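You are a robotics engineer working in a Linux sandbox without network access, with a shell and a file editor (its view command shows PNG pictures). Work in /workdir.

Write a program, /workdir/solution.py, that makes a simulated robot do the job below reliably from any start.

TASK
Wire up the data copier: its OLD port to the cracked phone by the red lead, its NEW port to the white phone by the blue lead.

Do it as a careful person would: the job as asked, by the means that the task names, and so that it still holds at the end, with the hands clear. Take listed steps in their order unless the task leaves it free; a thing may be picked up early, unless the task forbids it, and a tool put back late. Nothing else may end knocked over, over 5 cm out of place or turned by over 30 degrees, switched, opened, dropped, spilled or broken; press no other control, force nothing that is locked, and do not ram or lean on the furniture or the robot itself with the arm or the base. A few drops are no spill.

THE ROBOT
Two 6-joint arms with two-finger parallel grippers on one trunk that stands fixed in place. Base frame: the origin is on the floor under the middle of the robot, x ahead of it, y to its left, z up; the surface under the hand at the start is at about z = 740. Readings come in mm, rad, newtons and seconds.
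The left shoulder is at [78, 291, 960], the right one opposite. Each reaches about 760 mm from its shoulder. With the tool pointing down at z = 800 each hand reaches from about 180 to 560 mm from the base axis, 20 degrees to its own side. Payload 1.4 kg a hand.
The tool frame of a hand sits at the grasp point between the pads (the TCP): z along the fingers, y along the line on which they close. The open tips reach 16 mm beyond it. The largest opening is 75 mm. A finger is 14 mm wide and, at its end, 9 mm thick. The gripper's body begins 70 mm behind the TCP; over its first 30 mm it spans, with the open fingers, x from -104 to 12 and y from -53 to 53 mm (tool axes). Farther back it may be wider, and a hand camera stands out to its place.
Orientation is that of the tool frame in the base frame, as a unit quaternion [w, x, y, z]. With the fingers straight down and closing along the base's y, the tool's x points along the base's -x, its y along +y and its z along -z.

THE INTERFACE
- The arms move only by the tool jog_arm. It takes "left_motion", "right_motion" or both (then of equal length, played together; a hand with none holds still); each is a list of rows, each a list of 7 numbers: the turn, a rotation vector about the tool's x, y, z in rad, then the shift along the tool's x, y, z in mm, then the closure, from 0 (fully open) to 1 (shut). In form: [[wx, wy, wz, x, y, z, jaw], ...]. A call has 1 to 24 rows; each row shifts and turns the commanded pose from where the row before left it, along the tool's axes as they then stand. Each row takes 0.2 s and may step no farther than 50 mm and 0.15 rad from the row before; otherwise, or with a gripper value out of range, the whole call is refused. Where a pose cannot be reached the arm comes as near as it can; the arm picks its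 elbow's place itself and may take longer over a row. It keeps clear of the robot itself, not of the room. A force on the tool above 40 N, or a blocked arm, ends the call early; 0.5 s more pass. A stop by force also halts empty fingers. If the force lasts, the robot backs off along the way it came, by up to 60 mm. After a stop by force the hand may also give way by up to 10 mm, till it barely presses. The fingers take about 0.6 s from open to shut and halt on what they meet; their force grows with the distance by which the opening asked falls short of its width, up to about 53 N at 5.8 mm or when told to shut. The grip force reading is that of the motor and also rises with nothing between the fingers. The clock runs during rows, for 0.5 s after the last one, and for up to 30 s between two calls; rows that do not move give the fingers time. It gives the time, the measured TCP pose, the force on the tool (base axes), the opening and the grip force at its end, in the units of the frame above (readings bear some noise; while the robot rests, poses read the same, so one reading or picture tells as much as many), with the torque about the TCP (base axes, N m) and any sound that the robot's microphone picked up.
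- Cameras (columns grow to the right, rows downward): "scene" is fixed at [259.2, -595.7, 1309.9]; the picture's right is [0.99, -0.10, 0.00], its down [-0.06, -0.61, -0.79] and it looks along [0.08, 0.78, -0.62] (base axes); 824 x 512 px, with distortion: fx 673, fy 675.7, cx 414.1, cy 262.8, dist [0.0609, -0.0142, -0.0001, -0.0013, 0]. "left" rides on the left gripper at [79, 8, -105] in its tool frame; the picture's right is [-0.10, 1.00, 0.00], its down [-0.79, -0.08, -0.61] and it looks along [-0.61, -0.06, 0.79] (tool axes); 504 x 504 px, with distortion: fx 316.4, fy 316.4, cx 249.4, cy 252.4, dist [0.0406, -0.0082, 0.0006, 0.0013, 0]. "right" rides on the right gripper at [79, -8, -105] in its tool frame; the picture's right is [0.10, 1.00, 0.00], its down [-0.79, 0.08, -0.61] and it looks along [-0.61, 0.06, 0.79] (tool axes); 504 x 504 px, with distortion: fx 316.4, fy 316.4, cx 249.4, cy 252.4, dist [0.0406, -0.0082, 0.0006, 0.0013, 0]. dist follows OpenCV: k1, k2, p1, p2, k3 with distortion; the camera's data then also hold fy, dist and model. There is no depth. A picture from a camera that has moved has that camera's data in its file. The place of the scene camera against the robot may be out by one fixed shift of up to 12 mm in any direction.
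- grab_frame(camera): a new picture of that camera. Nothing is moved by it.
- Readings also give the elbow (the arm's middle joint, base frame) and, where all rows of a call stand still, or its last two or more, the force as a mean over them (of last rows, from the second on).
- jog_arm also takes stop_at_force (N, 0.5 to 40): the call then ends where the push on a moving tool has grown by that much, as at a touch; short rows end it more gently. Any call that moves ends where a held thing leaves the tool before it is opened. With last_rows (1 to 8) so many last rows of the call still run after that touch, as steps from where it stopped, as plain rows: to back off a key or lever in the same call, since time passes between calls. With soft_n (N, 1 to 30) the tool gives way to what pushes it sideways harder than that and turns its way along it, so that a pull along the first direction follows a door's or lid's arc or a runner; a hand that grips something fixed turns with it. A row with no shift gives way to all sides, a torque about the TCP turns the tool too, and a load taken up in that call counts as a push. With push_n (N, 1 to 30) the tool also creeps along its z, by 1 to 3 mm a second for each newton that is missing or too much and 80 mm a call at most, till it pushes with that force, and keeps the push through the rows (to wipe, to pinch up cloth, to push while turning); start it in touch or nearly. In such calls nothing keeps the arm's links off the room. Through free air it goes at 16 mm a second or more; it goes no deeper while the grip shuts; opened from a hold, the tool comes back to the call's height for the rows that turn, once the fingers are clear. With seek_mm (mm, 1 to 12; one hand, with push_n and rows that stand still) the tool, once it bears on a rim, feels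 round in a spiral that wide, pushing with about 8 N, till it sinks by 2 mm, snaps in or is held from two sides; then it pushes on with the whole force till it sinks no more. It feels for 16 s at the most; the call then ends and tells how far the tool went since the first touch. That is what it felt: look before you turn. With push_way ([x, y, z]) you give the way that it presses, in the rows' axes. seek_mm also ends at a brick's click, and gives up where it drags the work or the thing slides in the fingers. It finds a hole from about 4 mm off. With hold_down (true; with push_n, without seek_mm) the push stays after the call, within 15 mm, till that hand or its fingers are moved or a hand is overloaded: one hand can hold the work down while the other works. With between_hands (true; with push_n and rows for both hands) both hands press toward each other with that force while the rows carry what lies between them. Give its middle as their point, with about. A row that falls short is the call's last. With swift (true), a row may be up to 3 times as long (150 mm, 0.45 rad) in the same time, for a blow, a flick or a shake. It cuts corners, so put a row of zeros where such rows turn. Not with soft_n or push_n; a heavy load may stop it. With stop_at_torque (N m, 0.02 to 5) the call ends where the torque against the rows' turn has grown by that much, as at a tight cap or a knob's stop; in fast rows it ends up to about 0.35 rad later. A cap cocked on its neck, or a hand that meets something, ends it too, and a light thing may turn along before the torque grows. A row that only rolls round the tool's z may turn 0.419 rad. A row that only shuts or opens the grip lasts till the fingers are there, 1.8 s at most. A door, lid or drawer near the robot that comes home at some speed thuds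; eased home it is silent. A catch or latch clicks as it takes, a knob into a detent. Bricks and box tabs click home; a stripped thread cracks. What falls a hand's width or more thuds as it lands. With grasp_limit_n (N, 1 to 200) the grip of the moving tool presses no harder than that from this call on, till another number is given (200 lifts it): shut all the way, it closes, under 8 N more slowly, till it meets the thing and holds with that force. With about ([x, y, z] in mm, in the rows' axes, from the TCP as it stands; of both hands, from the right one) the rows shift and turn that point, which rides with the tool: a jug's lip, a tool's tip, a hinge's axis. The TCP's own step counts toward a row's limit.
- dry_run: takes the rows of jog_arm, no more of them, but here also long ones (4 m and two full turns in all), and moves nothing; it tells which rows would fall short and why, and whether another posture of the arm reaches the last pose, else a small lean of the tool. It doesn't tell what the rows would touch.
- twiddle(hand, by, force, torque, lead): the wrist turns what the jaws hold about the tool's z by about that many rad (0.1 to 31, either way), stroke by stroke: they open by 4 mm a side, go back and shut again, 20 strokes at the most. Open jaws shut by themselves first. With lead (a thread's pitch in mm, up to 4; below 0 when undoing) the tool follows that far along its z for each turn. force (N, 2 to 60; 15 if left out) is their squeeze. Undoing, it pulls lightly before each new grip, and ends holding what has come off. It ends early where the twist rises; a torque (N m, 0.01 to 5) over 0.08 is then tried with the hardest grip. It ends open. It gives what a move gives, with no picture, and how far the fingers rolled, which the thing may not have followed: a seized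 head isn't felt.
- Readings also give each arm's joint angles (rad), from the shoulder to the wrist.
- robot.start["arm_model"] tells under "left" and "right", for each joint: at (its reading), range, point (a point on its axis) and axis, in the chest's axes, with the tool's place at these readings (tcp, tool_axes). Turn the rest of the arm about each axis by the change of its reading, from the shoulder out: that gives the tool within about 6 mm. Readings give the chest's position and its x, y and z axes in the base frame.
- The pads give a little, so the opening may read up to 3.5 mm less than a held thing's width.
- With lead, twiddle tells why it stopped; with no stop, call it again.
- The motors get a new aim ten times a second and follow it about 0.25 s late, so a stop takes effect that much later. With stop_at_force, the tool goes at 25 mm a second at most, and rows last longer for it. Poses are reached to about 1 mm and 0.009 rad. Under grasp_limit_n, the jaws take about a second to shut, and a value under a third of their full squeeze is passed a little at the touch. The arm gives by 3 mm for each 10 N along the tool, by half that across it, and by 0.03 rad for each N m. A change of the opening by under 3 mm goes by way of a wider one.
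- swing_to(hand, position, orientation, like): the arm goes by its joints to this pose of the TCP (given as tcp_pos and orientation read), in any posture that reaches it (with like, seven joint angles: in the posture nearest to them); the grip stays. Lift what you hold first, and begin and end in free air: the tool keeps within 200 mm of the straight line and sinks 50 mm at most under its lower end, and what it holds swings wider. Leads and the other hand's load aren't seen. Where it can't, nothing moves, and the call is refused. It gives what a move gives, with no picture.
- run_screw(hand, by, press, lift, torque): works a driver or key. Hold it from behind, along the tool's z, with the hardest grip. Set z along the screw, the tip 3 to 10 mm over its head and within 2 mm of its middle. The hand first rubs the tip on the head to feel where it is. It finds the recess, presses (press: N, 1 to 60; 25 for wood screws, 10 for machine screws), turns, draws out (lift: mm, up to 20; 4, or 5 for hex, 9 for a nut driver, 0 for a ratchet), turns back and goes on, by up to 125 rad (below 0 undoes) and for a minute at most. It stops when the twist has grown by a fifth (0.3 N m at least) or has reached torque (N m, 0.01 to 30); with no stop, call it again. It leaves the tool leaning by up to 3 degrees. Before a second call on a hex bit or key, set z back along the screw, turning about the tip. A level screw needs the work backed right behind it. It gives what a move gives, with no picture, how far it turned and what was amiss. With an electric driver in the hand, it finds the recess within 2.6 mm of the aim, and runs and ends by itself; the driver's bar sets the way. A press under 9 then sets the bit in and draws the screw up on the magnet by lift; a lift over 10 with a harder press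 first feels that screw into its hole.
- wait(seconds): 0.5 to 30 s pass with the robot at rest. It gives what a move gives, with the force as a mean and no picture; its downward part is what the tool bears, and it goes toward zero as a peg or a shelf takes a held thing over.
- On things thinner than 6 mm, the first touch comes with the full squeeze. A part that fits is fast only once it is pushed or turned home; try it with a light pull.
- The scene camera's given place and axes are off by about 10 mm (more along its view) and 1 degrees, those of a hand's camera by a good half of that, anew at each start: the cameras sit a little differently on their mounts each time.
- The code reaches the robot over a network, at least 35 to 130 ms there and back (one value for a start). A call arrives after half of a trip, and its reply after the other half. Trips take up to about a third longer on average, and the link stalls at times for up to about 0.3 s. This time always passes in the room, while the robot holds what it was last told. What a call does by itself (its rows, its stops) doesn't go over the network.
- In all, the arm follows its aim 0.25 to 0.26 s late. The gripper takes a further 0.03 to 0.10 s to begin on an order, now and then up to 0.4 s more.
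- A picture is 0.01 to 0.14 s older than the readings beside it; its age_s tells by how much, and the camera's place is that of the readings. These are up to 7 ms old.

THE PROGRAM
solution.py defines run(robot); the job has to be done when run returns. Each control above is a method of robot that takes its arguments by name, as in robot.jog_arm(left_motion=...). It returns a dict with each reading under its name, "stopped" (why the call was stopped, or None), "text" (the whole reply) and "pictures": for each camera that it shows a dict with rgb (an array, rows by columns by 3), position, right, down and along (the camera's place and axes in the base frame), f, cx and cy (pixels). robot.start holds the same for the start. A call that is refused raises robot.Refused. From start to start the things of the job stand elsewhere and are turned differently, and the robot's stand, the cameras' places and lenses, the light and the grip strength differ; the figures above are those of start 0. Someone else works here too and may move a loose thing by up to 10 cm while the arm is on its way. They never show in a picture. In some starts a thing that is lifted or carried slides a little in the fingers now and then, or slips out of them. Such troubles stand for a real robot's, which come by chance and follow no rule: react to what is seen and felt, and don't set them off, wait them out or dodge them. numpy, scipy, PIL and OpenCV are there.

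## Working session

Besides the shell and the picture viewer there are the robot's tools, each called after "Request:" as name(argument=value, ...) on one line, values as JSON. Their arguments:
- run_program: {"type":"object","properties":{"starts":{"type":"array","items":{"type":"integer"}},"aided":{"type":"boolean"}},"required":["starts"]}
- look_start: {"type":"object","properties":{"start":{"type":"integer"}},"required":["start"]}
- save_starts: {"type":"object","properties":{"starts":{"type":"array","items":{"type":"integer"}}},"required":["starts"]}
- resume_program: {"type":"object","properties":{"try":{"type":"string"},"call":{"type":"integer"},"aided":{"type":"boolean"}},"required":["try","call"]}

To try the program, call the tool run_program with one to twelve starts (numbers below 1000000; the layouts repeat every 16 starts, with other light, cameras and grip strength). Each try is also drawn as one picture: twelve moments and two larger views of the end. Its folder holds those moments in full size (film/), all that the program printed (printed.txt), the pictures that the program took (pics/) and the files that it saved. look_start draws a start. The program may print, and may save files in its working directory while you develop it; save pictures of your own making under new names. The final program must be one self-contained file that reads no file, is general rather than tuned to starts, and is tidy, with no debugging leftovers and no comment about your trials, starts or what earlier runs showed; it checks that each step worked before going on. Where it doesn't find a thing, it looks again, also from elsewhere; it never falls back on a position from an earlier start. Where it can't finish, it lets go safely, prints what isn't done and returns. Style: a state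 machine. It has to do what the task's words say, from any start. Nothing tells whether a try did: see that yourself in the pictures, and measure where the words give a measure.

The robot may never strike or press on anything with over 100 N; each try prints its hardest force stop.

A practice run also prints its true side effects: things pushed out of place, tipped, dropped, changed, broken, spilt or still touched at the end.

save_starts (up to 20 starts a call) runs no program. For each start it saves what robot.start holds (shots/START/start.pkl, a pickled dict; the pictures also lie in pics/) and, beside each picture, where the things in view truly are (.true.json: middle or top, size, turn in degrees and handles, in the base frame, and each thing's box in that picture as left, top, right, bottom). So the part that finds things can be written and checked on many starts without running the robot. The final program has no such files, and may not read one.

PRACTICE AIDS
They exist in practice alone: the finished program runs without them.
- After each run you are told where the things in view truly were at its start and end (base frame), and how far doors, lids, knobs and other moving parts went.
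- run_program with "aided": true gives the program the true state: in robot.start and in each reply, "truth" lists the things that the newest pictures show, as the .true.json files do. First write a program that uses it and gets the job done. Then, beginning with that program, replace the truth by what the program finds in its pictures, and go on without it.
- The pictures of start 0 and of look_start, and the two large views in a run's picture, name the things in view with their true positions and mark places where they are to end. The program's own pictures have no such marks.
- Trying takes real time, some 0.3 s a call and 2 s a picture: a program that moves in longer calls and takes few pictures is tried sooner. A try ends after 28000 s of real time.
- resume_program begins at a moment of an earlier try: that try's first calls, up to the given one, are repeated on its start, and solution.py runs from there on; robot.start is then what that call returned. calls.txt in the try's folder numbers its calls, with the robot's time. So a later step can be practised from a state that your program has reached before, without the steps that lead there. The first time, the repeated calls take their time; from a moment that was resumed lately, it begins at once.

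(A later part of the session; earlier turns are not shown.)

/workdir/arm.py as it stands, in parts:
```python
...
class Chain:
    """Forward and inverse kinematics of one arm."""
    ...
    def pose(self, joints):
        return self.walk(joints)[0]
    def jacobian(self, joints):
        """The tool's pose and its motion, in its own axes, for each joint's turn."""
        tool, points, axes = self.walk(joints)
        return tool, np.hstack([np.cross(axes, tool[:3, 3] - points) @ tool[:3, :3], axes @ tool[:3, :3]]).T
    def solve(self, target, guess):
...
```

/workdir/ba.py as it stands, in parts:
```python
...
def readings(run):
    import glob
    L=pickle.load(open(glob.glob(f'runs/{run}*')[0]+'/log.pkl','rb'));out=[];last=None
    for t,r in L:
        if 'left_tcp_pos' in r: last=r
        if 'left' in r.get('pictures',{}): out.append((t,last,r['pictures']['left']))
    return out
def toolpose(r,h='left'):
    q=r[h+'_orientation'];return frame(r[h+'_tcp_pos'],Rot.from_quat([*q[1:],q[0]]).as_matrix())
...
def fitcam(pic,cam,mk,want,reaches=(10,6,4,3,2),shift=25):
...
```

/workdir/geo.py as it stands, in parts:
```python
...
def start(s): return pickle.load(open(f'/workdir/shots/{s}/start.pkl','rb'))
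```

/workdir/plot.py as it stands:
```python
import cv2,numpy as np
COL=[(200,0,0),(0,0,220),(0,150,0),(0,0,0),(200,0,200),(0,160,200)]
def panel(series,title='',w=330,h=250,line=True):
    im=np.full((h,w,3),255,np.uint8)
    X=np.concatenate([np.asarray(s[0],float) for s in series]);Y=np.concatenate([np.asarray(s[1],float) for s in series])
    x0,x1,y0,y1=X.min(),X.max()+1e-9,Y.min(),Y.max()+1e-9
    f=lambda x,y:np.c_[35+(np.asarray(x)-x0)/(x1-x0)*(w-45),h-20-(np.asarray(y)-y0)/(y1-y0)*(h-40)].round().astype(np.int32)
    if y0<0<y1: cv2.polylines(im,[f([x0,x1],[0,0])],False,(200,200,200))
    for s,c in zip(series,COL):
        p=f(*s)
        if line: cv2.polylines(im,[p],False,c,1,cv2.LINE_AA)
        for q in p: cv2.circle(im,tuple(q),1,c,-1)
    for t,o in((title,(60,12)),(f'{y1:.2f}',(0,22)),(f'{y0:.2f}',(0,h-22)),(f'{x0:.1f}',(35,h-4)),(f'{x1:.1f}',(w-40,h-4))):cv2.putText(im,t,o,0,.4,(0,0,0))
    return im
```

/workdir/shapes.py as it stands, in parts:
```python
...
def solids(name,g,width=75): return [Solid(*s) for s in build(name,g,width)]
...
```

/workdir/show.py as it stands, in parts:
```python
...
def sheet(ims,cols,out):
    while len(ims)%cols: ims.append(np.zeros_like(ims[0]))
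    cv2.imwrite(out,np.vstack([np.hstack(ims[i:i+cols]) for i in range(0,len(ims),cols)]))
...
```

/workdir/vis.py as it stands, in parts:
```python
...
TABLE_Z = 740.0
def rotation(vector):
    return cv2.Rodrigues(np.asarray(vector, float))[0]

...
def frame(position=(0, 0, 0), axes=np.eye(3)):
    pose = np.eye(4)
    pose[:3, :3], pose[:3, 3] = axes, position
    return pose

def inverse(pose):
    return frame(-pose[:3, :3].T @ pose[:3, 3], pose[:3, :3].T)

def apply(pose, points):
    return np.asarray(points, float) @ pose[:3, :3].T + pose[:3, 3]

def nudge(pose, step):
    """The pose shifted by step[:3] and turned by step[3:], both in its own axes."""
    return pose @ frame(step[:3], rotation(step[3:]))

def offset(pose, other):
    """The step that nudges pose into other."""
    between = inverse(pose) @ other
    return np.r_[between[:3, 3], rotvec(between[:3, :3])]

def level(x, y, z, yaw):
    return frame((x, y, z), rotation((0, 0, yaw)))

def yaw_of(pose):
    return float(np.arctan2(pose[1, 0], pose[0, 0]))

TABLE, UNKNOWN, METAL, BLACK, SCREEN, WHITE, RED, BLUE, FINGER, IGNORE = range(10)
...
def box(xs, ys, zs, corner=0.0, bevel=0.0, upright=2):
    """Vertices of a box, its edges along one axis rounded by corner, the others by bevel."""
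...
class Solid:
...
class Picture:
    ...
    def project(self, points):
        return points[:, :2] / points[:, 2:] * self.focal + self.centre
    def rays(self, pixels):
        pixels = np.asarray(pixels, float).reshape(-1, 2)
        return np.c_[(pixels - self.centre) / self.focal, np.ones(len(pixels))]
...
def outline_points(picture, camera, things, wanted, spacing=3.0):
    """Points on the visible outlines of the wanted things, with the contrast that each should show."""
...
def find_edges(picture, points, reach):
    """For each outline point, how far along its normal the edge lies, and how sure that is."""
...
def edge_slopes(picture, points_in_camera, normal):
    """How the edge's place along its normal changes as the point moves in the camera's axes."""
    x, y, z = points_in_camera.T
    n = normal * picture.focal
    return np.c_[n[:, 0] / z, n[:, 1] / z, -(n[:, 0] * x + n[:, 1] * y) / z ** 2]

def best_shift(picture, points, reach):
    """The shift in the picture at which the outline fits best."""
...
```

View /workdir/tmp/a.png

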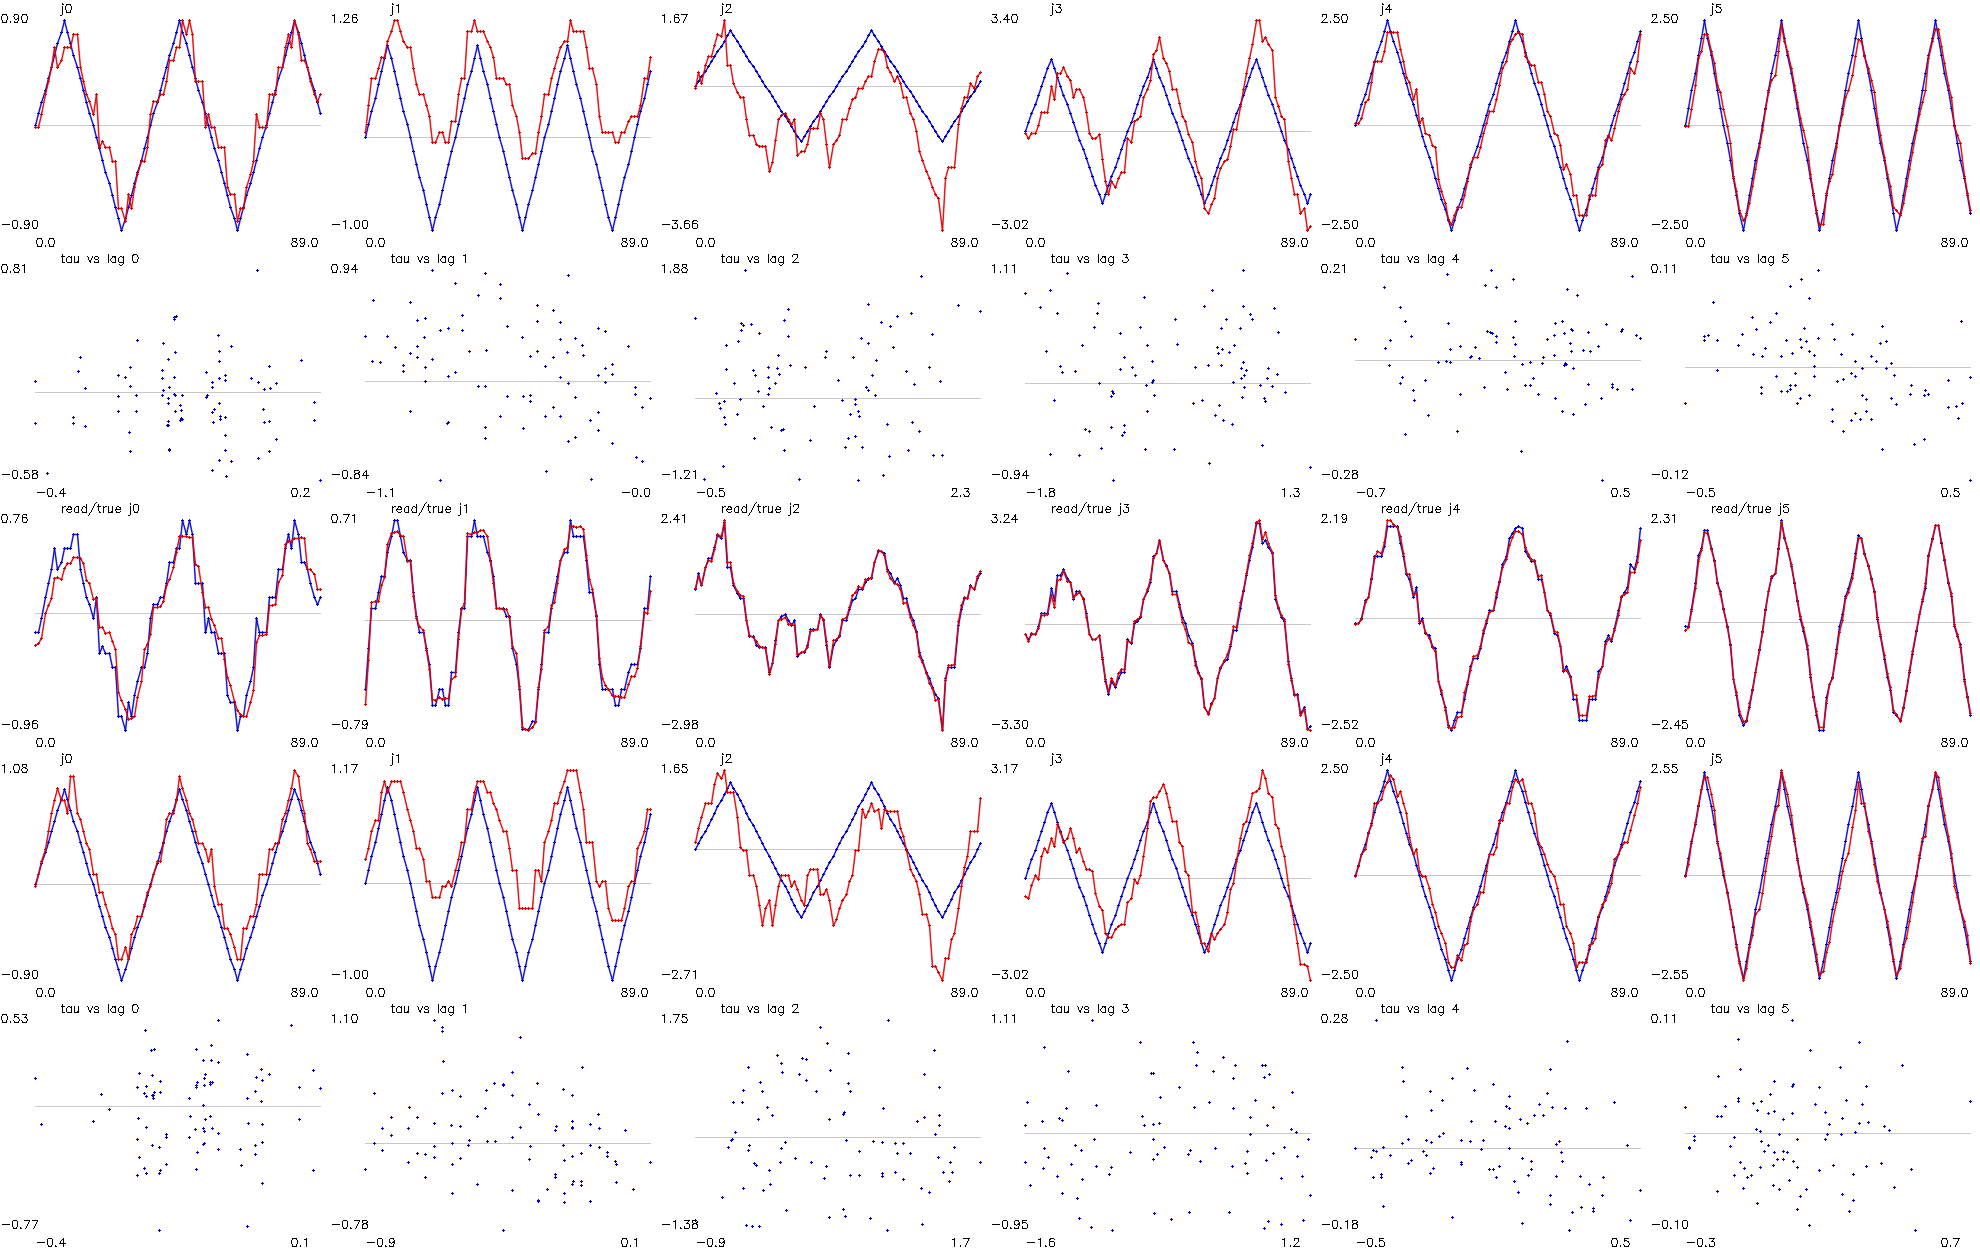

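```bash
cd /workdir; cat > t6.py <<'E'
from ba import *; from arm import *; from plot import *
ims=[]
for run in('004_start0','004_start13'):
    st=pickle.load(open(f'runs/{run}/log.pkl','rb'))[0][1];ch=Chain(st,'left');R=readings(run)[1:]
    Z=level(380,-50,815,-np.pi/4)
    C=np.array([apply(inverse(Z),ch.pose(r['qc'])[:3,3]) for t,r,p in R]);M=np.array([apply(inverse(Z),r['left_tcp_pos']) for t,r,p in R])
    Q=np.array([apply(inverse(Z),ch.pose(np.array(r['left_joint angles'])[ch.live])[:3,3]) for t,r,p in R])
    k=np.arange(len(C));dt=np.r_[0,np.diff([r['t'] for t,r,p in R])]
    ims+=[panel([(k,C[:,j]),(k,M[:,j]),(k,Q[:,j])],f'pos{j}',660,280) for j in range(3)]
    ims+=[panel([(k,M[:,j]-C[:,j]),(k,Q[:,j]-C[:,j]),(k,dt)],f'err{j}',660,280) for j in range(3)]
sheet(ims,3,'tmp/a.png')
E
python3 t6.py
```

```text
(no output)
```

View /workdir/tmp/a.png

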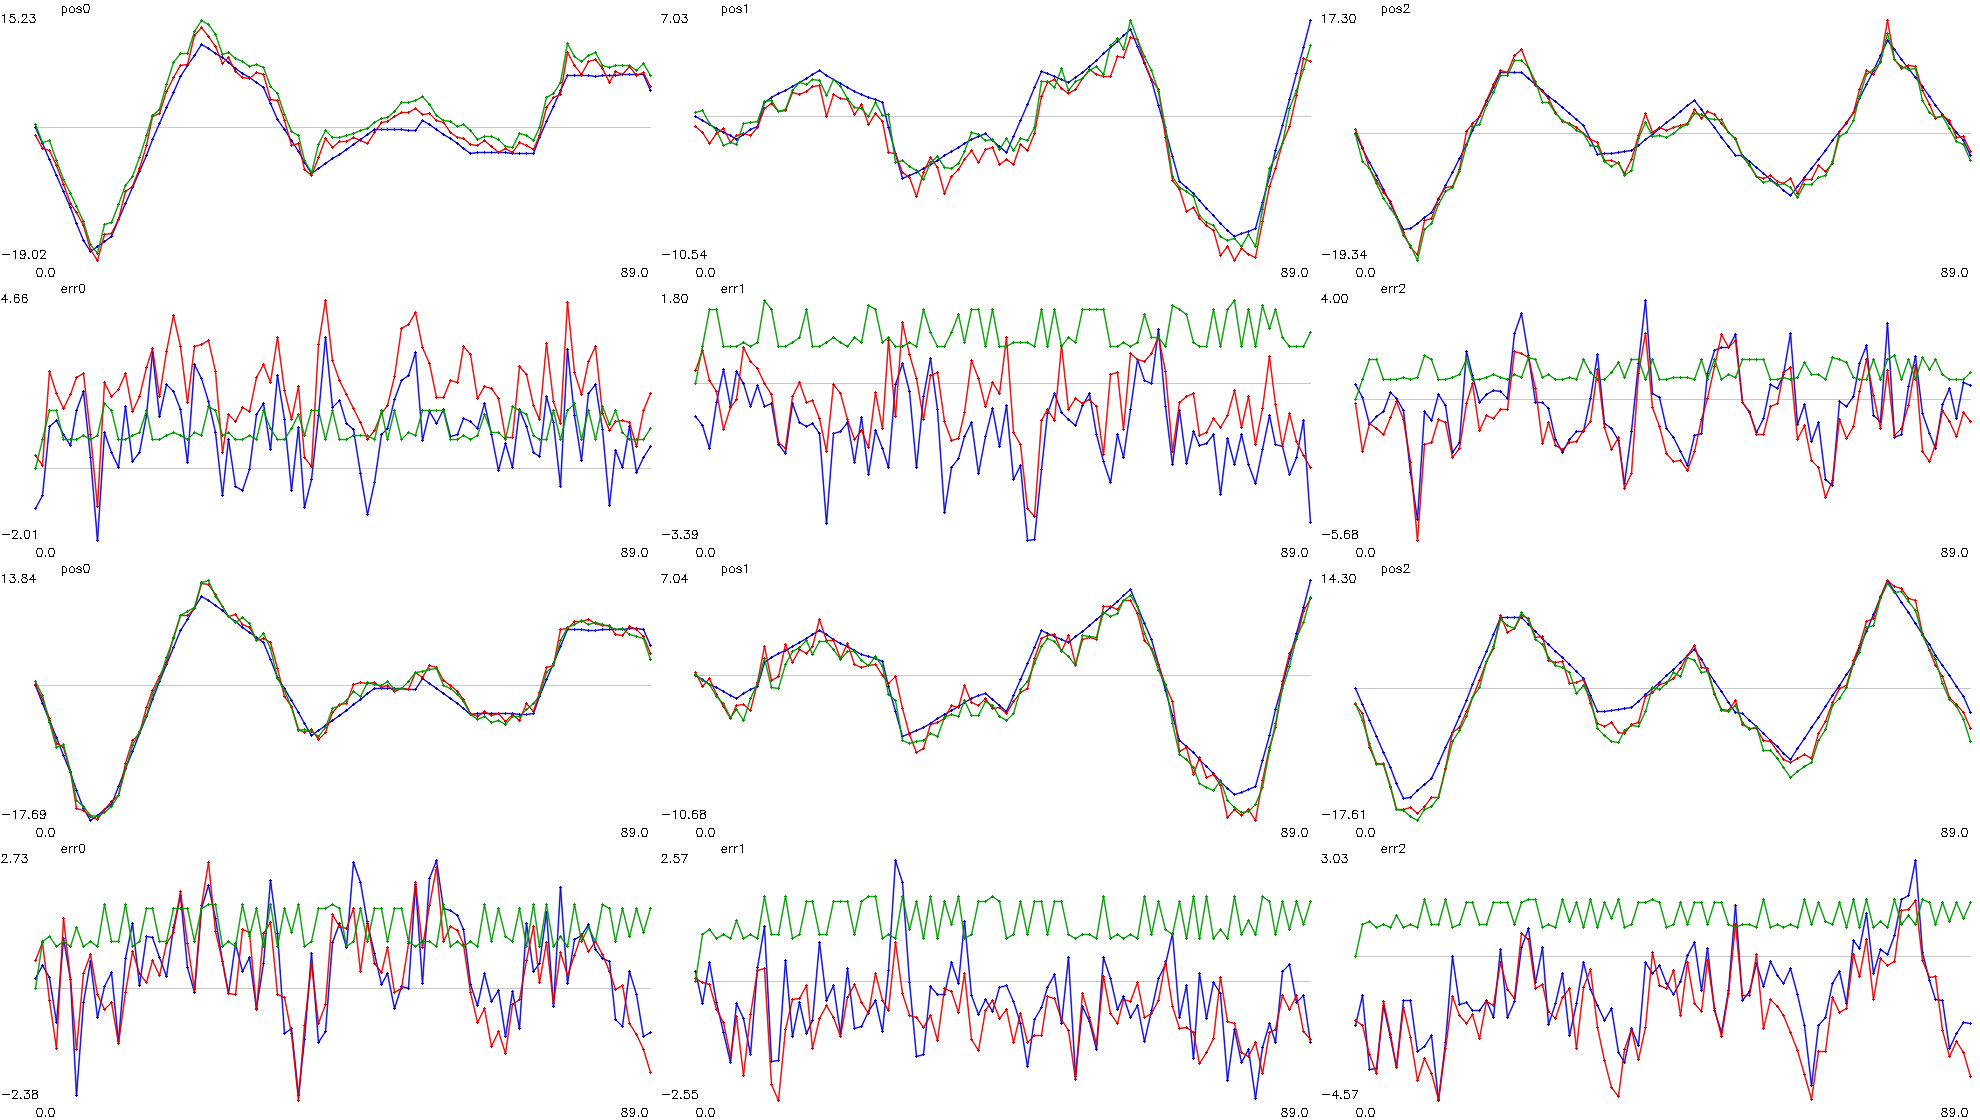

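```bash
cd /workdir
cat > t7.py <<'E'
from ba2 import *; from geo import start
g,poses0,mount0,data0=pickle.load(open('tmp/ba1.pkl','rb'));g.update(aS=10,ash=2.25,ush=1.3,asw=6)
def on_height(picture, camera, pixels, z):
    ways = picture.rays(pixels) @ camera[:3, :3].T
    return camera[:3, 3] + ways * ((z - camera[2, 3]) / np.minimum(ways[:, 2], -1e-3))[:, None]
def guesses(pic,cam):
    spots={}
    for c in(RED,BLUE):
        m=cv2.morphologyEx(pic.masks[c].astype(np.uint8),cv2.MORPH_CLOSE,np.ones((3,3),np.uint8));spots[c]=[]
        for k in cv2.findContours(m,cv2.RETR_EXTERNAL,cv2.CHAIN_APPROX_NONE)[0]:
            if len(k)<12: continue
            f=on_height(pic,cam,k[:,0],800)[:,:2].astype(np.float32);(x,y),(a,b),_=cv2.minAreaRect(f)
            if 12<min(a,b)<50 and 25<max(a,b)<75: spots[c].append(np.array([x,y]))
    out=[]
    for r in spots[RED]:
        for b in spots[BLUE]:
            if 45<np.linalg.norm(r-b)<85:
                d=r-b;out.append(level(*(r+b)/2,740,np.arctan2(d[1],d[0])-np.pi/2)@frame((-16.5,0,0)))
    return out
S={n:solids(n,g) for n in poses0};H=solids('hand',g);ims=[]
for s in range(16):
    st=start(s)
    for c in('right','scene'):
        pic=Picture(st['pictures'][c]);G=guesses(pic,pic.told)
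        if not G: print(s,c,'none');continue
        O=G[0];hand=[(H,toolpose(st,c))] if c!='scene' else []
        cam=fitcam(pic,pic.told,lambda cam:[(S['copier'],O)]+[(H,cam@inverse(pic.told)@h[1]) for h in hand],[0],(8,5,3,2,2),10)[0]
        P={'copier':O,'cracked':O@frame((0,185,0)),'white':O@frame((0,-185,0))}
        mk=lambda cam:[(S[n],P[n]) for n in P]+[(H,cam@inverse(pic.told)@h[1]) for h in hand]
        cam,pts,e,w=fitcam(pic,cam,mk,[0,1,2],(5,3,2,2),0)
        print(s,c,len(G),O[:2,3],np.degrees(yaw_of(O)).round(1),[(int((pts['thing']==t).sum()),round(float(np.mean(((abs(e)<1)&(w>.3))[pts['thing']==t])),2)) for t in range(3) if (pts['thing']==t).any()])
E
python3 t7.py
```

```text
0 right 1 [434.03 -92.22] -41.5 [(388, 0.65), (79, 0.95), (378, 0.8)]
0 scene 1 [450.43 -83.06] -45.7 [(217, 0.72), (193, 0.77), (177, 0.98)]
1 right 1 [ 445.4  -156.97] -45.4 [(410, 0.65), (74, 0.95), (398, 0.86)]
1 scene 1 [ 460.43 -152.  ] -45.0 [(203, 0.78), (168, 0.77), (179, 0.98)]
2 right 1 [ 408.67 -120.04] -42.2 [(416, 0.68), (103, 0.95), (314, 0.7)]
2 scene 1 [ 396.57 -133.43] -44.3 [(209, 0.76), (181, 0.71), (145, 0.97)]
3 right 1 [ 473.34 -136.84] -42.7 [(380, 0.71), (57, 0.93), (355, 0.94)]
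3 scene none
4 right 1 [423.25 -99.03] -44.6 [(406, 0.63), (75, 0.92), (389, 0.81)]
4 scene 1 [ 402.83 -120.84] -45.3 [(367, 0.53), (243, 0.86), (280, 0.19)]
5 right 1 [ 400.04 -138.88] -43.3 [(372, 0.65), (123, 0.92), (376, 0.81)]
5 scene 1 [ 401.55 -128.31] -44.8 [(312, 0.46), (199, 0.94), (244, 0.09)]
6 right 1 [ 383.59 -240.04] -49.4 [(410, 0.64), (73, 0.78), (407, 0.83)]
6 scene 1 [ 367.09 -239.78] -45.7 [(297, 0.6), (207, 0.96), (275, 0.24)]
7 right 1 [ 503.17 -186.77] -43.5 [(345, 0.66), (49, 1.0), (301, 0.93)]
7 scene 1 [ 485.73 -201.99] -45.7 [(221, 0.8), (198, 0.76), (138, 0.98)]
8 right 1 [ 366.97 -169.96] -46.1 [(381, 0.62), (133, 0.96), (383, 0.72)]
8 scene 1 [ 379.39 -159.47] -45.9 [(177, 0.72), (132, 0.94), (276, 0.81)]
9 right 1 [505.38 -88.19] -43.2 [(345, 0.77), (73, 0.89), (332, 0.94)]
9 scene 1 [ 490.32 -111.19] -45.1 [(209, 0.77), (190, 0.85), (165, 0.98)]
10 right 1 [481.65 -36.97] -44.3 [(321, 0.69), (32, 0.97), (303, 0.96)]
10 scene 1 [506.68 -38.53] -44.3 [(156, 0.74), (111, 0.86), (343, 0.86)]
11 right 1 [474.86 -55.01] -43.9 [(361, 0.6), (40, 0.93), (309, 0.74)]
11 scene 1 [469.53 -72.17] -45.1 [(222, 0.75), (191, 0.86), (355, 0.71)]
12 right 1 [455.67 -87.75] -44.2 [(329, 0.71), (85, 0.92), (312, 0.92)]
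12 scene 1 [436.26 -93.88] -44.7 [(237, 0.81), (229, 0.79), (165, 0.95)]
13 right 1 [ 388.84 -138.81] -44.6 [(399, 0.62), (99, 0.94), (395, 0.78)]
13 scene 1 [ 416.25 -104.77] -45.5 [(229, 0.81), (207, 0.8), (180, 0.89)]
14 right 1 [ 470.15 -103.33] -45.8 [(91, 0.52), (1, 0.0), (269, 0.1)]
14 scene none
15 right 1 [ 418.76 -118.2 ] -48.6 [(267, 0.71), (55, 0.87), (393, 0.78)]
15 scene 1 [ 413.91 -126.4 ] -45.0 [(193, 0.66), (148, 0.84), (279, 0.87)]
```

```bash
cd /workdir
cat > models.py <<'E'
from vis import *

def span(middle, half):
    return middle - half, middle + half

def copier_solids():
    """Origin: on the table under the middle of the port face; x points into the device."""
    solids = [Solid(box((0, 88.8), span(0, 64.8), (0, 59.9), 1.5, 1.5), BLACK, 0.5),
              Solid(box((-0.05, 0), span(0, 63.4), (2.0, 58.6)), WHITE)]
    for y, colour in ((32, RED), (-32, BLUE)):
        solids += [Solid(box((-0.1, 0), span(y, 25.0), (21.1, 56.6), 2.8, upright=0), colour),
                   Solid(box((-0.15, 0), span(y, 22.9), (23.2, 54.5), 1.5, upright=0), WHITE),
                   Solid(box((-0.2, 0), span(y, 6.7), span(38.8, 2.9)), BLACK, 3),
                   Solid(box((-0.2, 0), span(y, 15), (3.5, 20.2)), IGNORE, 0),
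                   Solid(box((3.7, 29.3), span(y, 24.7), (59.9, 60), 2.5), colour)]
    return solids

def phone_solids(finish):
    """A phone in its holder. Origin: on the table under its port; x points into the phone."""
    solids = [Solid(box((6.5, 153.6), span(0, 45.5), (0, 6.2)), METAL, 0.3),
              Solid(box((14.5, 140), span(0, 29.5), (6.2, 27.2)), BLACK),
              Solid(box((0, 155.5), span(0, 37.8), (27.2, 40.6), 9.9, 1.5), finish),
              Solid(box((3.8, 149.8), span(0, 34.1), (40.6, 40.7)), SCREEN)]
    if finish == BLACK:
        solids += [Solid(box((-0.1, 0), span(0, 5.8), span(33.7, 3.0)), WHITE, 3),
                   Solid(box((-0.2, 0), span(0, 4.3), span(33.7, 1.3)), BLACK, 3)]
    else:
        solids += [Solid(box((-0.2, 0), span(0, 5.0), span(33.7, 1.85)), BLACK, 5)]
    for side in (1, -1):
        solids += [Solid(box((66.3, 104.8), (side * 38.2, side * 44.7), (6.2, 37.3)), BLACK),
                   Solid(box((69.4, 91.3), (side * 45.5, side * 67.7), (0, 3.2)), METAL)]
    return solids

class PlugKind:
    def __init__(self, length, width, height, shell_length, shell_width, shell_height):
        self.length, self.width, self.height = length, width, height
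        self.shell_length, self.shell_width, self.shell_height = shell_length, shell_width, shell_height

WIDE = PlugKind(30, 17, 9, 10, 12, 4.5)
SMALL = PlugKind(26, 13, 8, 8, 8.3, 2.6)

def plug_solids(kind, colour):
    """Origin: the middle of the shoulder between body and metal shell; x points to the tip."""
    turn = np.arange(10) * np.pi / 5
    def rod(x0, r0, x1, r1):
        return np.vstack([np.c_[np.full(10, x), r * np.cos(turn), r * np.sin(turn)] for x, r in ((x0, r0), (x1, r1))])
    return [Solid(box((-kind.length, 0), span(0, kind.width / 2), span(0, kind.height / 2), 2.4, 2.4, upright=0), colour),
            Solid(box((0, kind.shell_length), span(0, kind.shell_width / 2), span(0, kind.shell_height / 2)), METAL, 0.3),
            Solid(rod(-kind.length, 3.3, -kind.length - 8, 2.5), colour, 0.5),
            Solid(rod(-kind.length - 8, 2.6, -kind.length - 14, 3.0), colour, 0)]

FINGER_SECTIONS = [(16, 7, -5.3, 2.7), (-11, 7, -26, 7.4), (-55, 7, -57, 25.2), (-58, 7, -104, 25)]

def hand_solids(opening):
    """The fingers, from sections (z, rear x, front x, thickness), and the gripper's body, in the tool frame."""
    solids = [Solid(box((-104, 12), (-65, 65), (-110, -55)), IGNORE, 0)]
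    for side in (1, -1):
        for i in range(3):
            corners = [(x, side * (opening / 2 + y), z) for z, rear, front, thick in FINGER_SECTIONS[i:i + 2]
                       for x in (rear, front) for y in (0, thick)]
            solids.append(Solid(corners, FINGER, (1, 0.3, 0)[i]))
    return solids
E
cat > world.py <<'E'
from vis import *
from models import *
from arm import *
import copy

DEGREE = np.pi / 180

def spread(mm, degrees):
    """Standard deviations of a pose, from one or three numbers each for shift and turn."""
    return np.r_[np.broadcast_to(mm, 3), np.broadcast_to(degrees, 3) * DEGREE]

def carry_over(pose):
    """Turns a small step of a frame into the step of another that sits at pose within it."""
    back = inverse(pose)
    matrix = np.kron(np.eye(2), back[:3, :3])
    matrix[:3, 3:] = np.cross(back[:3, 3], back[:3, :3].T).T
    return matrix

DEVICES = ('copier', 'cracked phone', 'white phone')
PLUGS = {'wide red plug': (WIDE, RED), 'small red plug': (SMALL, RED),
         'wide blue plug': (WIDE, BLUE), 'small blue plug': (SMALL, BLUE)}
SOLIDS = {'copier': copier_solids(), 'cracked phone': phone_solids(BLACK), 'white phone': phone_solids(WHITE),
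          **{name: plug_solids(*look) for name, look in PLUGS.items()}}
BLOCKS = {name: np.s_[6 * i:6 * i + 6] for i, name in enumerate(('joints', 'base', 'play', 'mount', *SOLIDS))}
PLAY = spread(1.2, 0.25)

class World:
    """One Kalman filter over the arm's errors, the camera's mount and the poses of the things."""
    def __init__(self, chain, mount):
        self.chain, self.held = chain, None
        self.joint_error, self.joints, self.opening = np.zeros(6), chain.zero, 75.0
        self.shoulder = frame(chain.points[0])
        self.poses = {'base': self.shoulder, 'play': np.eye(4), 'mount': mount}
        self.doubt = np.eye(6 * len(BLOCKS))
        for name, sigma in (('joints', spread(2.5 * DEGREE, 2.5)), ('base', spread(8, 1.5)), ('play', PLAY), ('mount', spread((4, 4, 6), 0.6))):
            self.forget(name, sigma)

    def copy(self):
        twin = copy.copy(self)
        twin.poses, twin.doubt = dict(self.poses), self.doubt.copy()
        return twin

    def forget(self, name, sigma):
        self.doubt[BLOCKS[name]] = self.doubt[:, BLOCKS[name]] = 0
        self.loosen(name, sigma)

    def loosen(self, name, sigma):
        self.doubt[BLOCKS[name], BLOCKS[name]] += np.diag(sigma ** 2)

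    def place(self, name, pose, sigma):
        self.poses[name] = pose
        self.forget(name, sigma)

    def follow(self, joints, opening):
        """Takes in new readings; the farther the arm went, the less its last play tells."""
        kept = 0.9 * np.exp(-np.abs(joints - self.joints).max() / 0.3)
        self.joints, self.opening = joints, opening
        self.poses['play'] = nudge(np.eye(4), kept * offset(np.eye(4), self.poses['play']))
        self.doubt[BLOCKS['play']] *= kept
        self.doubt[:, BLOCKS['play']] *= kept
        self.loosen('play', PLAY * np.sqrt(1 - kept ** 2))

    def stand(self):
        return self.poses['base'] @ inverse(self.shoulder)

    def tool(self, joints=None):
        joints = self.joints if joints is None else joints
        return self.stand() @ self.chain.pose(joints + self.joint_error) @ self.poses['play']

    def camera(self):
        return self.tool() @ self.poses['mount']

    def pose(self, name):
        return self.tool() @ self.poses[name] if name == self.held else self.poses[name]

    def joints_for(self, tool, guess=None):
        """The joint readings at which the tool truly has this pose, and how far it misses."""
        guess = self.joints if guess is None else guess
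        joints, miss = self.chain.solve(inverse(self.stand()) @ tool @ inverse(self.poses['play']), guess + self.joint_error)
        return joints - self.joint_error, miss

    def scene(self):
        names = [name for name in SOLIDS if name in self.poses]
        return names + ['hand'], [(SOLIDS[name], self.pose(name)) for name in names] + [(hand_solids(self.opening), self.tool())]

    def outline(self, picture, wanted, spacing=3.0):
        names, things = self.scene()
        points = outline_points(picture, self.camera(), things, [names.index(name) for name in wanted if name in names], spacing)
        points['name'] = np.array(names)[points['thing']]
        return points

    def slopes(self, picture, points):
        """How each outline point moves along its normal with each number of the filter."""
        tool, to_camera = self.tool(), inverse(self.camera())
        by_tool = np.zeros((6, len(self.doubt)))
        by_tool[:, BLOCKS['joints']] = self.chain.jacobian(self.joints + self.joint_error)[1]
        by_tool[:, BLOCKS['base']] = carry_over(inverse(self.poses['base']) @ tool)
        by_tool[:, BLOCKS['play']] = np.eye(6)
        by_arm = carry_over(self.poses['mount']) @ by_tool
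        slopes = np.zeros((len(points['name']), len(self.doubt)))
        for name in set(points['name']):
            mine = np.flatnonzero(points['name'] == name)
            pose = to_camera @ (tool if name == 'hand' else self.pose(name))
            seen = apply(pose, points['local'][mine])
            slope = edge_slopes(picture, seen, points['normal'][mine])
            by_camera = -np.c_[slope, np.cross(seen, slope)]
            if name not in ('hand', self.held):
                slopes[mine] = by_camera @ by_arm
            slopes[mine, BLOCKS['mount']] = by_camera
            if name != 'hand':
                slope = slope @ pose[:3, :3]
                slopes[mine, BLOCKS[name]] = np.c_[slope, np.cross(points['local'][mine], slope)]
        return slopes

    def shift(self, step):
        self.joint_error = self.joint_error + step[BLOCKS['joints']]
        for name in self.poses:
            self.poses[name] = nudge(self.poses[name], step[BLOCKS[name]])

    def fit(self, picture, wanted, search=0, reaches=(5, 3, 2, 2)):
        """Fits the outlines of the wanted things to the picture; gives each one's (points, share that fits)."""
        prior, gone = np.linalg.inv(self.doubt), np.zeros(len(self.doubt))
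        for reach in ([None] if search else []) + list(reaches):
            points = self.outline(picture, wanted, 3.0 if reach else 5.0)
            if len(points['name']) < 8:
                return {name: (0, 0.0) for name in wanted}
            if reach:
                errors, sure = find_edges(picture, points, reach)
            else:
                errors, sure, reach = points['normal'] @ best_shift(picture, points, search)[0], 1.0, 10
            slopes, step = self.slopes(picture, points), np.zeros(len(gone))
            for turn in range(5):
                outlier = ((errors - slopes @ step) / (0.3 * reach)) ** 2 if turn else 0
                weights = points['weight'] * sure / (1 + outlier) / (0.5 * reach) ** 2
                knowledge = prior + slopes.T @ (slopes * weights[:, None])
                step = np.linalg.solve(knowledge, slopes.T @ (weights * errors) - prior @ gone)
            self.shift(step)
            gone += step
        self.doubt = np.linalg.inv(knowledge)
        fits = (np.abs(errors - slopes @ step) < 1.0) & (sure > 0.3)
        self.last = points, errors - slopes @ step, sure
        weight = {name: points['weight'] * (points['name'] == name) for name in wanted}
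        return {name: (round(float(w.sum())), round(float(w @ fits / max(w.sum(), 1)), 2)) for name, w in weight.items()}

def on_height(picture, camera, pixels, z):
    """Where the rays through these pixels meet a level plane."""
    ways = picture.rays(pixels) @ camera[:3, :3].T
    return camera[:3, 3] + ways * ((z - camera[2, 3]) / np.minimum(ways[:, 2], -1e-3))[:, None]

def copier_guesses(picture, camera):
    """Poses of the copier that would explain a red and a blue label side by side."""
    labels = {RED: [], BLUE: []}
    for colour, mask in picture.masks.items():
        mask = cv2.morphologyEx(mask.astype(np.uint8), cv2.MORPH_CLOSE, np.ones((3, 3), np.uint8))
        for ring in cv2.findContours(mask, cv2.RETR_EXTERNAL, cv2.CHAIN_APPROX_NONE)[0]:
            middle, sides, _ = cv2.minAreaRect(on_height(picture, camera, ring[:, 0], TABLE_Z + 60)[:, :2].astype(np.float32))
            if len(ring) > 12 and 12 < min(sides) < 55 and 25 < max(sides) < 85:
                labels[colour].append(np.array(middle))
    return [level(*(red + blue) / 2, TABLE_Z, np.arctan2(blue[0] - red[0], red[1] - blue[1])) @ frame((-16.5, 0, 0))
            for red in labels[RED] for blue in labels[BLUE] if 42 < np.linalg.norm(red - blue) < 90]

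def silhouette(picture, pose, solids):
    """A mask of the pixels that these solids cover, at this pose in the camera's frame."""
    mask = np.zeros(picture.size[::-1], np.uint8)
    for solid in solids:
        corners = apply(pose, solid.vertices)
        if corners[:, 2].min() > 5:
            cv2.fillConvexPoly(mask, cv2.convexHull((picture.project(corners) * 8).round().astype(np.int32)), 1, shift=3)
    return mask > 0

def plug_guesses(picture, world, name):
    """Poses on the table in which the plug would explain a thick patch of its colour, the best first."""
    (kind, colour), camera, solids = PLUGS[name], world.camera(), SOLIDS[name]
    mask = picture.masks[colour].copy()
    if 'copier' in world.poses:
        printed = [solid for solid in SOLIDS['copier'] if solid.finish in (RED, BLUE, IGNORE)]
        mask &= ~silhouette(picture, inverse(camera) @ world.poses['copier'], printed)
    rows, columns = np.nonzero(mask)
    depth = (on_height(picture, camera, np.c_[columns, rows], TABLE_Z + 5) - camera[:3, 3]) @ camera[:3, 2]
    thick = np.zeros(mask.shape, np.uint8)
    radius = cv2.distanceTransform(mask.astype(np.uint8), cv2.DIST_L2, 5)[rows, columns] * depth / picture.focal[0]
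    thick[rows, columns] = (radius > 4.0) & (depth < 700)
    count, _, _, middles = cv2.connectedComponentsWithStats(cv2.dilate(thick, np.ones((3, 3), np.uint8)))
    guesses = []
    for middle in on_height(picture, camera, middles[1:count], TABLE_Z + kind.height / 2):
        scored = []
        for yaw in np.arange(24) * np.pi / 12:
            pose = level(*middle, yaw) @ frame((kind.length / 2, 0, 0))
            body = silhouette(picture, inverse(camera) @ pose, solids[:1])
            tail = silhouette(picture, inverse(camera) @ pose, solids[2:]) & ~body
            shell = silhouette(picture, inverse(camera) @ pose, solids[1:2]) & ~body
            cover = [mask[part].sum() / (part.sum() + 3) for part in (body, tail, shell)]
            scored.append((cover[0] + 0.3 * cover[1] - 0.2 * cover[2], pose))
        guesses += sorted(scored, key=lambda guess: -guess[0])[:2]
    return [pose for score, pose in sorted(guesses, key=lambda guess: -guess[0])[:8] if score > 0.6]
E
cat > rig.py <<'E'
from world import *

def told_pose(reply, side):
    w, x, y, z = reply[side + '_orientation']
    return frame(reply[side + '_tcp_pos'], Rot.from_quat([x, y, z, w]).as_matrix())

def leaning(position, yaw, tilt):
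    """A tool pose with the fingers pointing down, leaning by tilt toward the direction yaw."""
    return frame(position, rotation((0, 0, yaw)) @ rotation((0, -tilt, 0)) @ np.diag([-1.0, 1, -1]))

def between(first, last, mm=40, rad=0.13):
    """Poses along the straight way from first to last, the last included."""
    step = offset(first, last)
    count = int(max(1, np.ceil(np.linalg.norm(step[:3]) / mm), np.ceil(np.linalg.norm(step[3:]) / rad)))
    return [nudge(first, step * (i + 1) / count) for i in range(count)]

def rows_along(first, poses, jaw):
    steps = [offset(a, b) for a, b in zip([first] + poses, poses)]
    return [[*map(float, step[3:]), *map(float, step[:3]), float(jaw)] for step in steps]

class Hand:
    """The working arm: its moves are given as true poses, and its pictures update the world."""
    def __init__(self, robot, side):
        self.robot, self.side, self.jaw = robot, side, 0.0
        self.chain = Chain(robot.start, side)
        self.world = World(self.chain, inverse(told_pose(robot.start, side)) @ Picture(robot.start['pictures'][side]).told)
        self.note(robot.start)
        self.command = self.chain.pose(self.world.joints)

    def note(self, reply):
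        self.reply = reply
        self.world.follow(np.array(reply[self.side + '_joint angles'])[self.chain.live], reply[self.side + '_width'])

    def jog(self, rows, **options):
        self.note(self.robot.jog_arm(**{self.side + '_motion': rows}, **options))
        return self.reply['stopped']

    def move(self, *targets, opening=None, mm=40, **options):
        """Goes through these true poses in straight lines; gives the reason if it was stopped."""
        if opening is not None:
            self.jaw = 1 - opening / 75
        joints, poses = self.world.joints, [self.command]
        for target in targets:
            joints, _ = self.world.joints_for(target, joints)
            poses += between(poses[-1], self.chain.pose(joints), mm)
        rows = rows_along(poses[0], poses[1:], self.jaw)
        for i in range(0, len(rows), 24):
            if self.jog(rows[i:i + 24], **options):
                self.command = self.chain.pose(self.world.joints)
                return self.reply['stopped']
        self.command = poses[-1]

    def picture(self):
        return Picture(self.robot.grab_frame(camera=self.side)['pictures'][self.side])
E
cat > dev.py <<'E'
import pickle
np.set_printoptions(precision=2,suppress=True,linewidth=200)
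class Spy:
    def __init__(s,robot):
        s.r=robot;s.start=robot.start;s.Refused=robot.Refused;s.log=[('start',robot.start)];s.out=open('dev.txt','w');s.n=0;s.truth={}
    def __getattr__(s,name):
        def call(**k):
            r=getattr(s.r,name)(**k);r['args']=k;s.log.append((name,r));s.n+=bool(r.get('pictures'))
            for t in r.get('truth',[]):s.truth[t['name']]=t
            return r
        return call
    def say(s,*a):
        print(f'c{len(s.log)-1} p{s.n}',*a,file=s.out,flush=True)
    def save(s,**k):
        pickle.dump(s.log,open('log.pkl','wb'));s.out.close()
def deg(v): return np.asarray(v)*[1,1,1,57.3,57.3,57.3]
E
cat > mk.sh <<'E'
#!/bin/bash
# usage: mk.sh files... -> solution.py
cat vis.py models.py arm.py world.py rig.py "$@" | grep -vE "^from (vis|models|arm|world|rig|plan|job) import" > solution.py; python3 -c "import solution"
E
chmod +x mk.sh
cat > e1.py <<'E'
LYING=spread((6,6,0.5),(2,2,12))
def survey(robot,hand):
    R=told_pose(robot.start,'right');robot.jog_arm(right_motion=rows_along(R,between(R,leaning((260,-450,1060),0,25*DEGREE)),0))
    for c in('right','scene','left'):
        p=Picture(robot.start['pictures'][c]);G=copier_guesses(p,p.told)
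        if G:break
    O=G[0]
    hand.move(leaning(apply(O,(-110,0,215)),yaw_of(O),18*DEGREE))
    pic=hand.picture();w=hand.world
    robot.say('hand',w.fit(pic,['hand'],15),deg(offset(hand.world.poses['mount'],World(hand.chain,inverse(told_pose(robot.start,'left'))@Picture(robot.start['pictures']['left']).told).poses['mount'])))
    best=None
    for O in copier_guesses(pic,w.camera()):
        t=w.copy();t.place('copier',O,spread((30,30,.01),(.01,.01,6)));q=t.fit(pic,['copier'],10,(8,6,4,3,2,2))['copier']
        if best is None or q[1]>best[0][1]:best=q,t
    w=hand.world=best[1];O=w.poses['copier'];robot.say('copier',best[0],O[:3,3],yaw_of(O)/DEGREE)
    for n,y in(('cracked phone',185),('white phone',-185)):w.place(n,w.poses['copier']@frame((0,y,0)),spread((3,3,.01),(.01,.01,1)))
    robot.say(w.fit(pic,DEVICES,6),w.poses['copier'][:3,3]);return pic
def look(robot,hand,search=8,extra=()):
    pic=hand.picture();w=hand.world
    for n in DEVICES:w.loosen(n,spread((.2,.2,0),(0,0,.05)))
    q=w.fit(pic,DEVICES,search);return pic,q
def find(robot,hand,pic,name):
    best=None
    w=hand.world;w.poses.pop(name,None)
    for P in plug_guesses(pic,w,name):
        t=w.copy();t.place(name,P,LYING);q=t.fit(pic,[name],0,(6,4,3,2,2))[name]
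        if best is None or q[1]>best[0][1]:best=q,t
    hand.world=best[1];P=best[1].poses[name];k=PLUGS[name][0]
    robot.say(name,best[0],apply(P,((k.shell_length-k.length-8)/2,0,0)),yaw_of(P)/DEGREE-90,Rot.from_matrix(P[:3,:3]).as_euler('ZYX',degrees=True)[1:],'true',truth(robot,name))
def truth(robot,name):
    t=robot.truth.get(name);return t and(t['centre'],t.get('yaw'),t.get('tilt'),t.get('foot_top_z'))
def grasp(robot,hand,name,tilt,ahead=20):
    kind=PLUGS[name][0]
    def target(up):
        P=hand.world.poses[name];yaw=yaw_of(P);p=P[:3,3]-ahead*np.array([np.cos(yaw),np.sin(yaw),0]);p[2]=TABLE_Z+16*np.cos(tilt)+7*np.sin(tilt)+up
        return leaning(p,yaw,tilt)
    for up in(60,18):
        hand.move(target(up),opening=38);pic,q=look(robot,hand);robot.say(q,deg(offset(target(up),hand.world.tool())));find(robot,hand,pic,name)
    hand.move(target(0),mm=6);pic,q=look(robot,hand);robot.say('down',q,deg(offset(target(0),hand.world.tool())),hand.world.tool()[2,3]-target(0)[2,3],hand.reply['left_contact_force'])
    hand.jaw=1;hand.jog([[0,0,0,0,0,0,1]]*2);robot.say('shut',hand.reply['left_width'],hand.reply['left_gripper_force'],hand.reply['left_contact_force'])
    w=hand.world;H=inverse(w.tool())@w.poses[name];w.held=name
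    x=H[:3,0]*[1,0,1];x/=np.linalg.norm(x);y=np.array([0,1.,0]);H=frame(H[:3,3]*[1,0,1],np.c_[x,y,np.cross(x,y)]);w.place(name,H,spread((2,1,2),(1,4,1)))
    robot.say('held',H[:3,3],pitch(H))
    pic,q=look(robot,hand);held(robot,hand,pic)
    hand.move(frame((0,0,32))@w.tool(),mm=10);pic,q=look(robot,hand);held(robot,hand,pic)
def pitch(H):return np.degrees(np.arctan2(H[2,0],-H[0,0])).round(2)
def held(robot,hand,pic):
    w=hand.world;n=w.held;w.loosen(n,spread((.7,.1,.7),(.3,2,.3)));q=w.fit(pic,[n],0);H=w.poses[n];P=w.pose(n);k=PLUGS[n][0]
    robot.say('  held',q[n],H[:3,3],pitch(H),'world',apply(P,((k.shell_length-k.length-8)/2,0,0)),Rot.from_matrix(P[:3,:3]).as_euler('ZYX',degrees=True)-[90,0,0],'true',truth(robot,n))
PORTS={'wide red plug':('copier',(0,32,38.8)),'wide blue plug':('copier',(0,-32,38.8)),'small red plug':('cracked phone',(0,0,33.7)),'small blue plug':('white phone',(0,0,33.7))}
def rel(hand):
    w=hand.world;n=w.held;d,p=PORTS[n];return offset(w.poses[d]@frame(p),w.pose(n)@frame((PLUGS[n][0].shell_length,0,0)))
def aim(hand,x,y=0,z=0):
    w=hand.world;n=w.held;d,p=PORTS[n];return w.poses[d]@frame(p)@frame((x-PLUGS[n][0].shell_length,y,z))@inverse(w.poses[n])
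def see(robot,hand,tag,search=6):
    pic,q=look(robot,hand,search);held(robot,hand,pic);robot.say(tag,q[PORTS[hand.world.held][0]],'rel',deg(rel(hand)),'F',hand.reply['left_contact_force'],hand.reply['left_width'])
def push(robot,hand,**k):
    w=hand.world;way=(inverse(w.tool())@w.poses[PORTS[w.held][0]])[:3,0]
    hand.jog([[0,0,0,0,0,0,1]]*k.pop('n',10),push_way=[float(v) for v in way],**k);hand.command=hand.chain.pose(hand.world.joints)
    robot.say([l for l in hand.reply['text'].split('\n') if not l.startswith(('left','right','chest'))])
def release(robot,hand):
    w=hand.world;n=w.held;P=w.pose(n);hand.jaw=1-32/75;hand.jog([[0,0,0,0,0,0,hand.jaw]]*2);w.held=None;w.place(n,P,spread(1,2))
    hand.move(frame((0,0,60))@w.tool()@frame((0,0,-20)),mm=10);pic,q=look(robot,hand);robot.say('released',w.fit(pic,[n]),truth(robot,n))
E
cat > e1r.py <<'E'
def run(robot):
    robot=Spy(robot)
    try:
        hand=Hand(robot,'left');pic=survey(robot,hand)
        for n in('wide red plug','small red plug'):
            find(robot,hand,pic,n)
            grasp(robot,hand,n,28*DEGREE)
            for x in(-25,-12,-6):
                hand.move(aim(hand,x),mm=20);see(robot,hand,x)
            push(robot,hand,push_n=15,seek_mm=4);see(robot,hand,'pushed')
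            release(robot,hand)
            O=hand.world.poses['copier'];hand.move(leaning(apply(O,(-110,40,215)),yaw_of(O),18*DEGREE),opening=75);pic,q=look(robot,hand)
            robot.grab_frame(camera='scene')
    finally: robot.save()
E
./mk.sh dev.py e1.py e1r.py
```

```text
(no output)
```

Request:
run_program(starts=[0], aided=true)

```text
start 0: the program crashed; ended at 51 s after 31 calls; force stops 0; side effects: none; picture: runs/005_start0/film.png
truly, at the start (base frame, mm): red data lead middle [439.0, 135.0, 742.0]; wide red plug middle [395.0, 28.0, 744.0], turned -151.0 degrees; small red plug middle [539.0, 83.0, 744.0], turned -169.0 degrees; blue data lead middle [267.0, -18.0, 742.0]; wide blue plug middle [362.0, -83.0, 744.0], turned -176.0 degrees; small blue plug middle [211.0, -116.0, 744.0], turned -158.0 degrees; mailer left inner wall middle [164.0, -267.0, 741.0], turned to 0.0 degrees (shut 90.0, open 0.0)
truly, at the end (base frame, mm): wide red plug middle [454.0, -55.0, 781.0], turned -135.0 degrees; mailer leaflet middle [278.0, -738.0, 873.0], turned -135.0 degrees
truly, parts that move: mailer left inner wall turns from 90 (shut) to 0 (open) degrees: 0 at the start, 0 to 0 on the way, 0 at the end; mailer left lid wing turns from 90 (shut) to 0 (open) degrees: 0 at the start, 0 to 0 on the way, 0 at the end; mailer lid turns from 90 (shut) to 0 (open) degrees: -0 at the start, -0 to -0 on the way, -0 at the end; mailer tuck flap turns from 90 (shut) to 0 (open) degrees: -0 at the start, -0 to -0 on the way, -0 at the end; mailer left outer wall turns from 90 (shut) to 0 (open) degrees: -0 at the start, -0 to -0 on the way, -0 at the end; mailer left wall top turns from 90 (shut) to 0 (open) degrees: 0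 at the start, 0 to 0 on the way, 0 at the end; mailer left front ear turns from 90 (shut) to 0 (open) degrees: -0 at the start, -0 to -0 on the way, -0 at the end
Traceback (most recent call last):
  File "solution.py", line 630, in run
    grasp(robot,hand,n,28*DEGREE)
    ~~~~~^^^^^^^^^^^^^^^^^^^^^^^^
  File "solution.py", line 598, in grasp
    hand.move(target(up),opening=38);pic,q=look(robot,hand);robot.say(q,deg(offset(target(up),hand.world.tool())));find(robot,hand,pic,name)
                                                                                                                   ~~~~^^^^^^^^^^^^^^^^^^^^^
  File "solution.py", line 588, in find
    hand.world=best[1];P=best[1].poses[name];k=PLUGS[name][0]
               ~~~~^^^
TypeError: 'NoneType' object is not subscriptable
```

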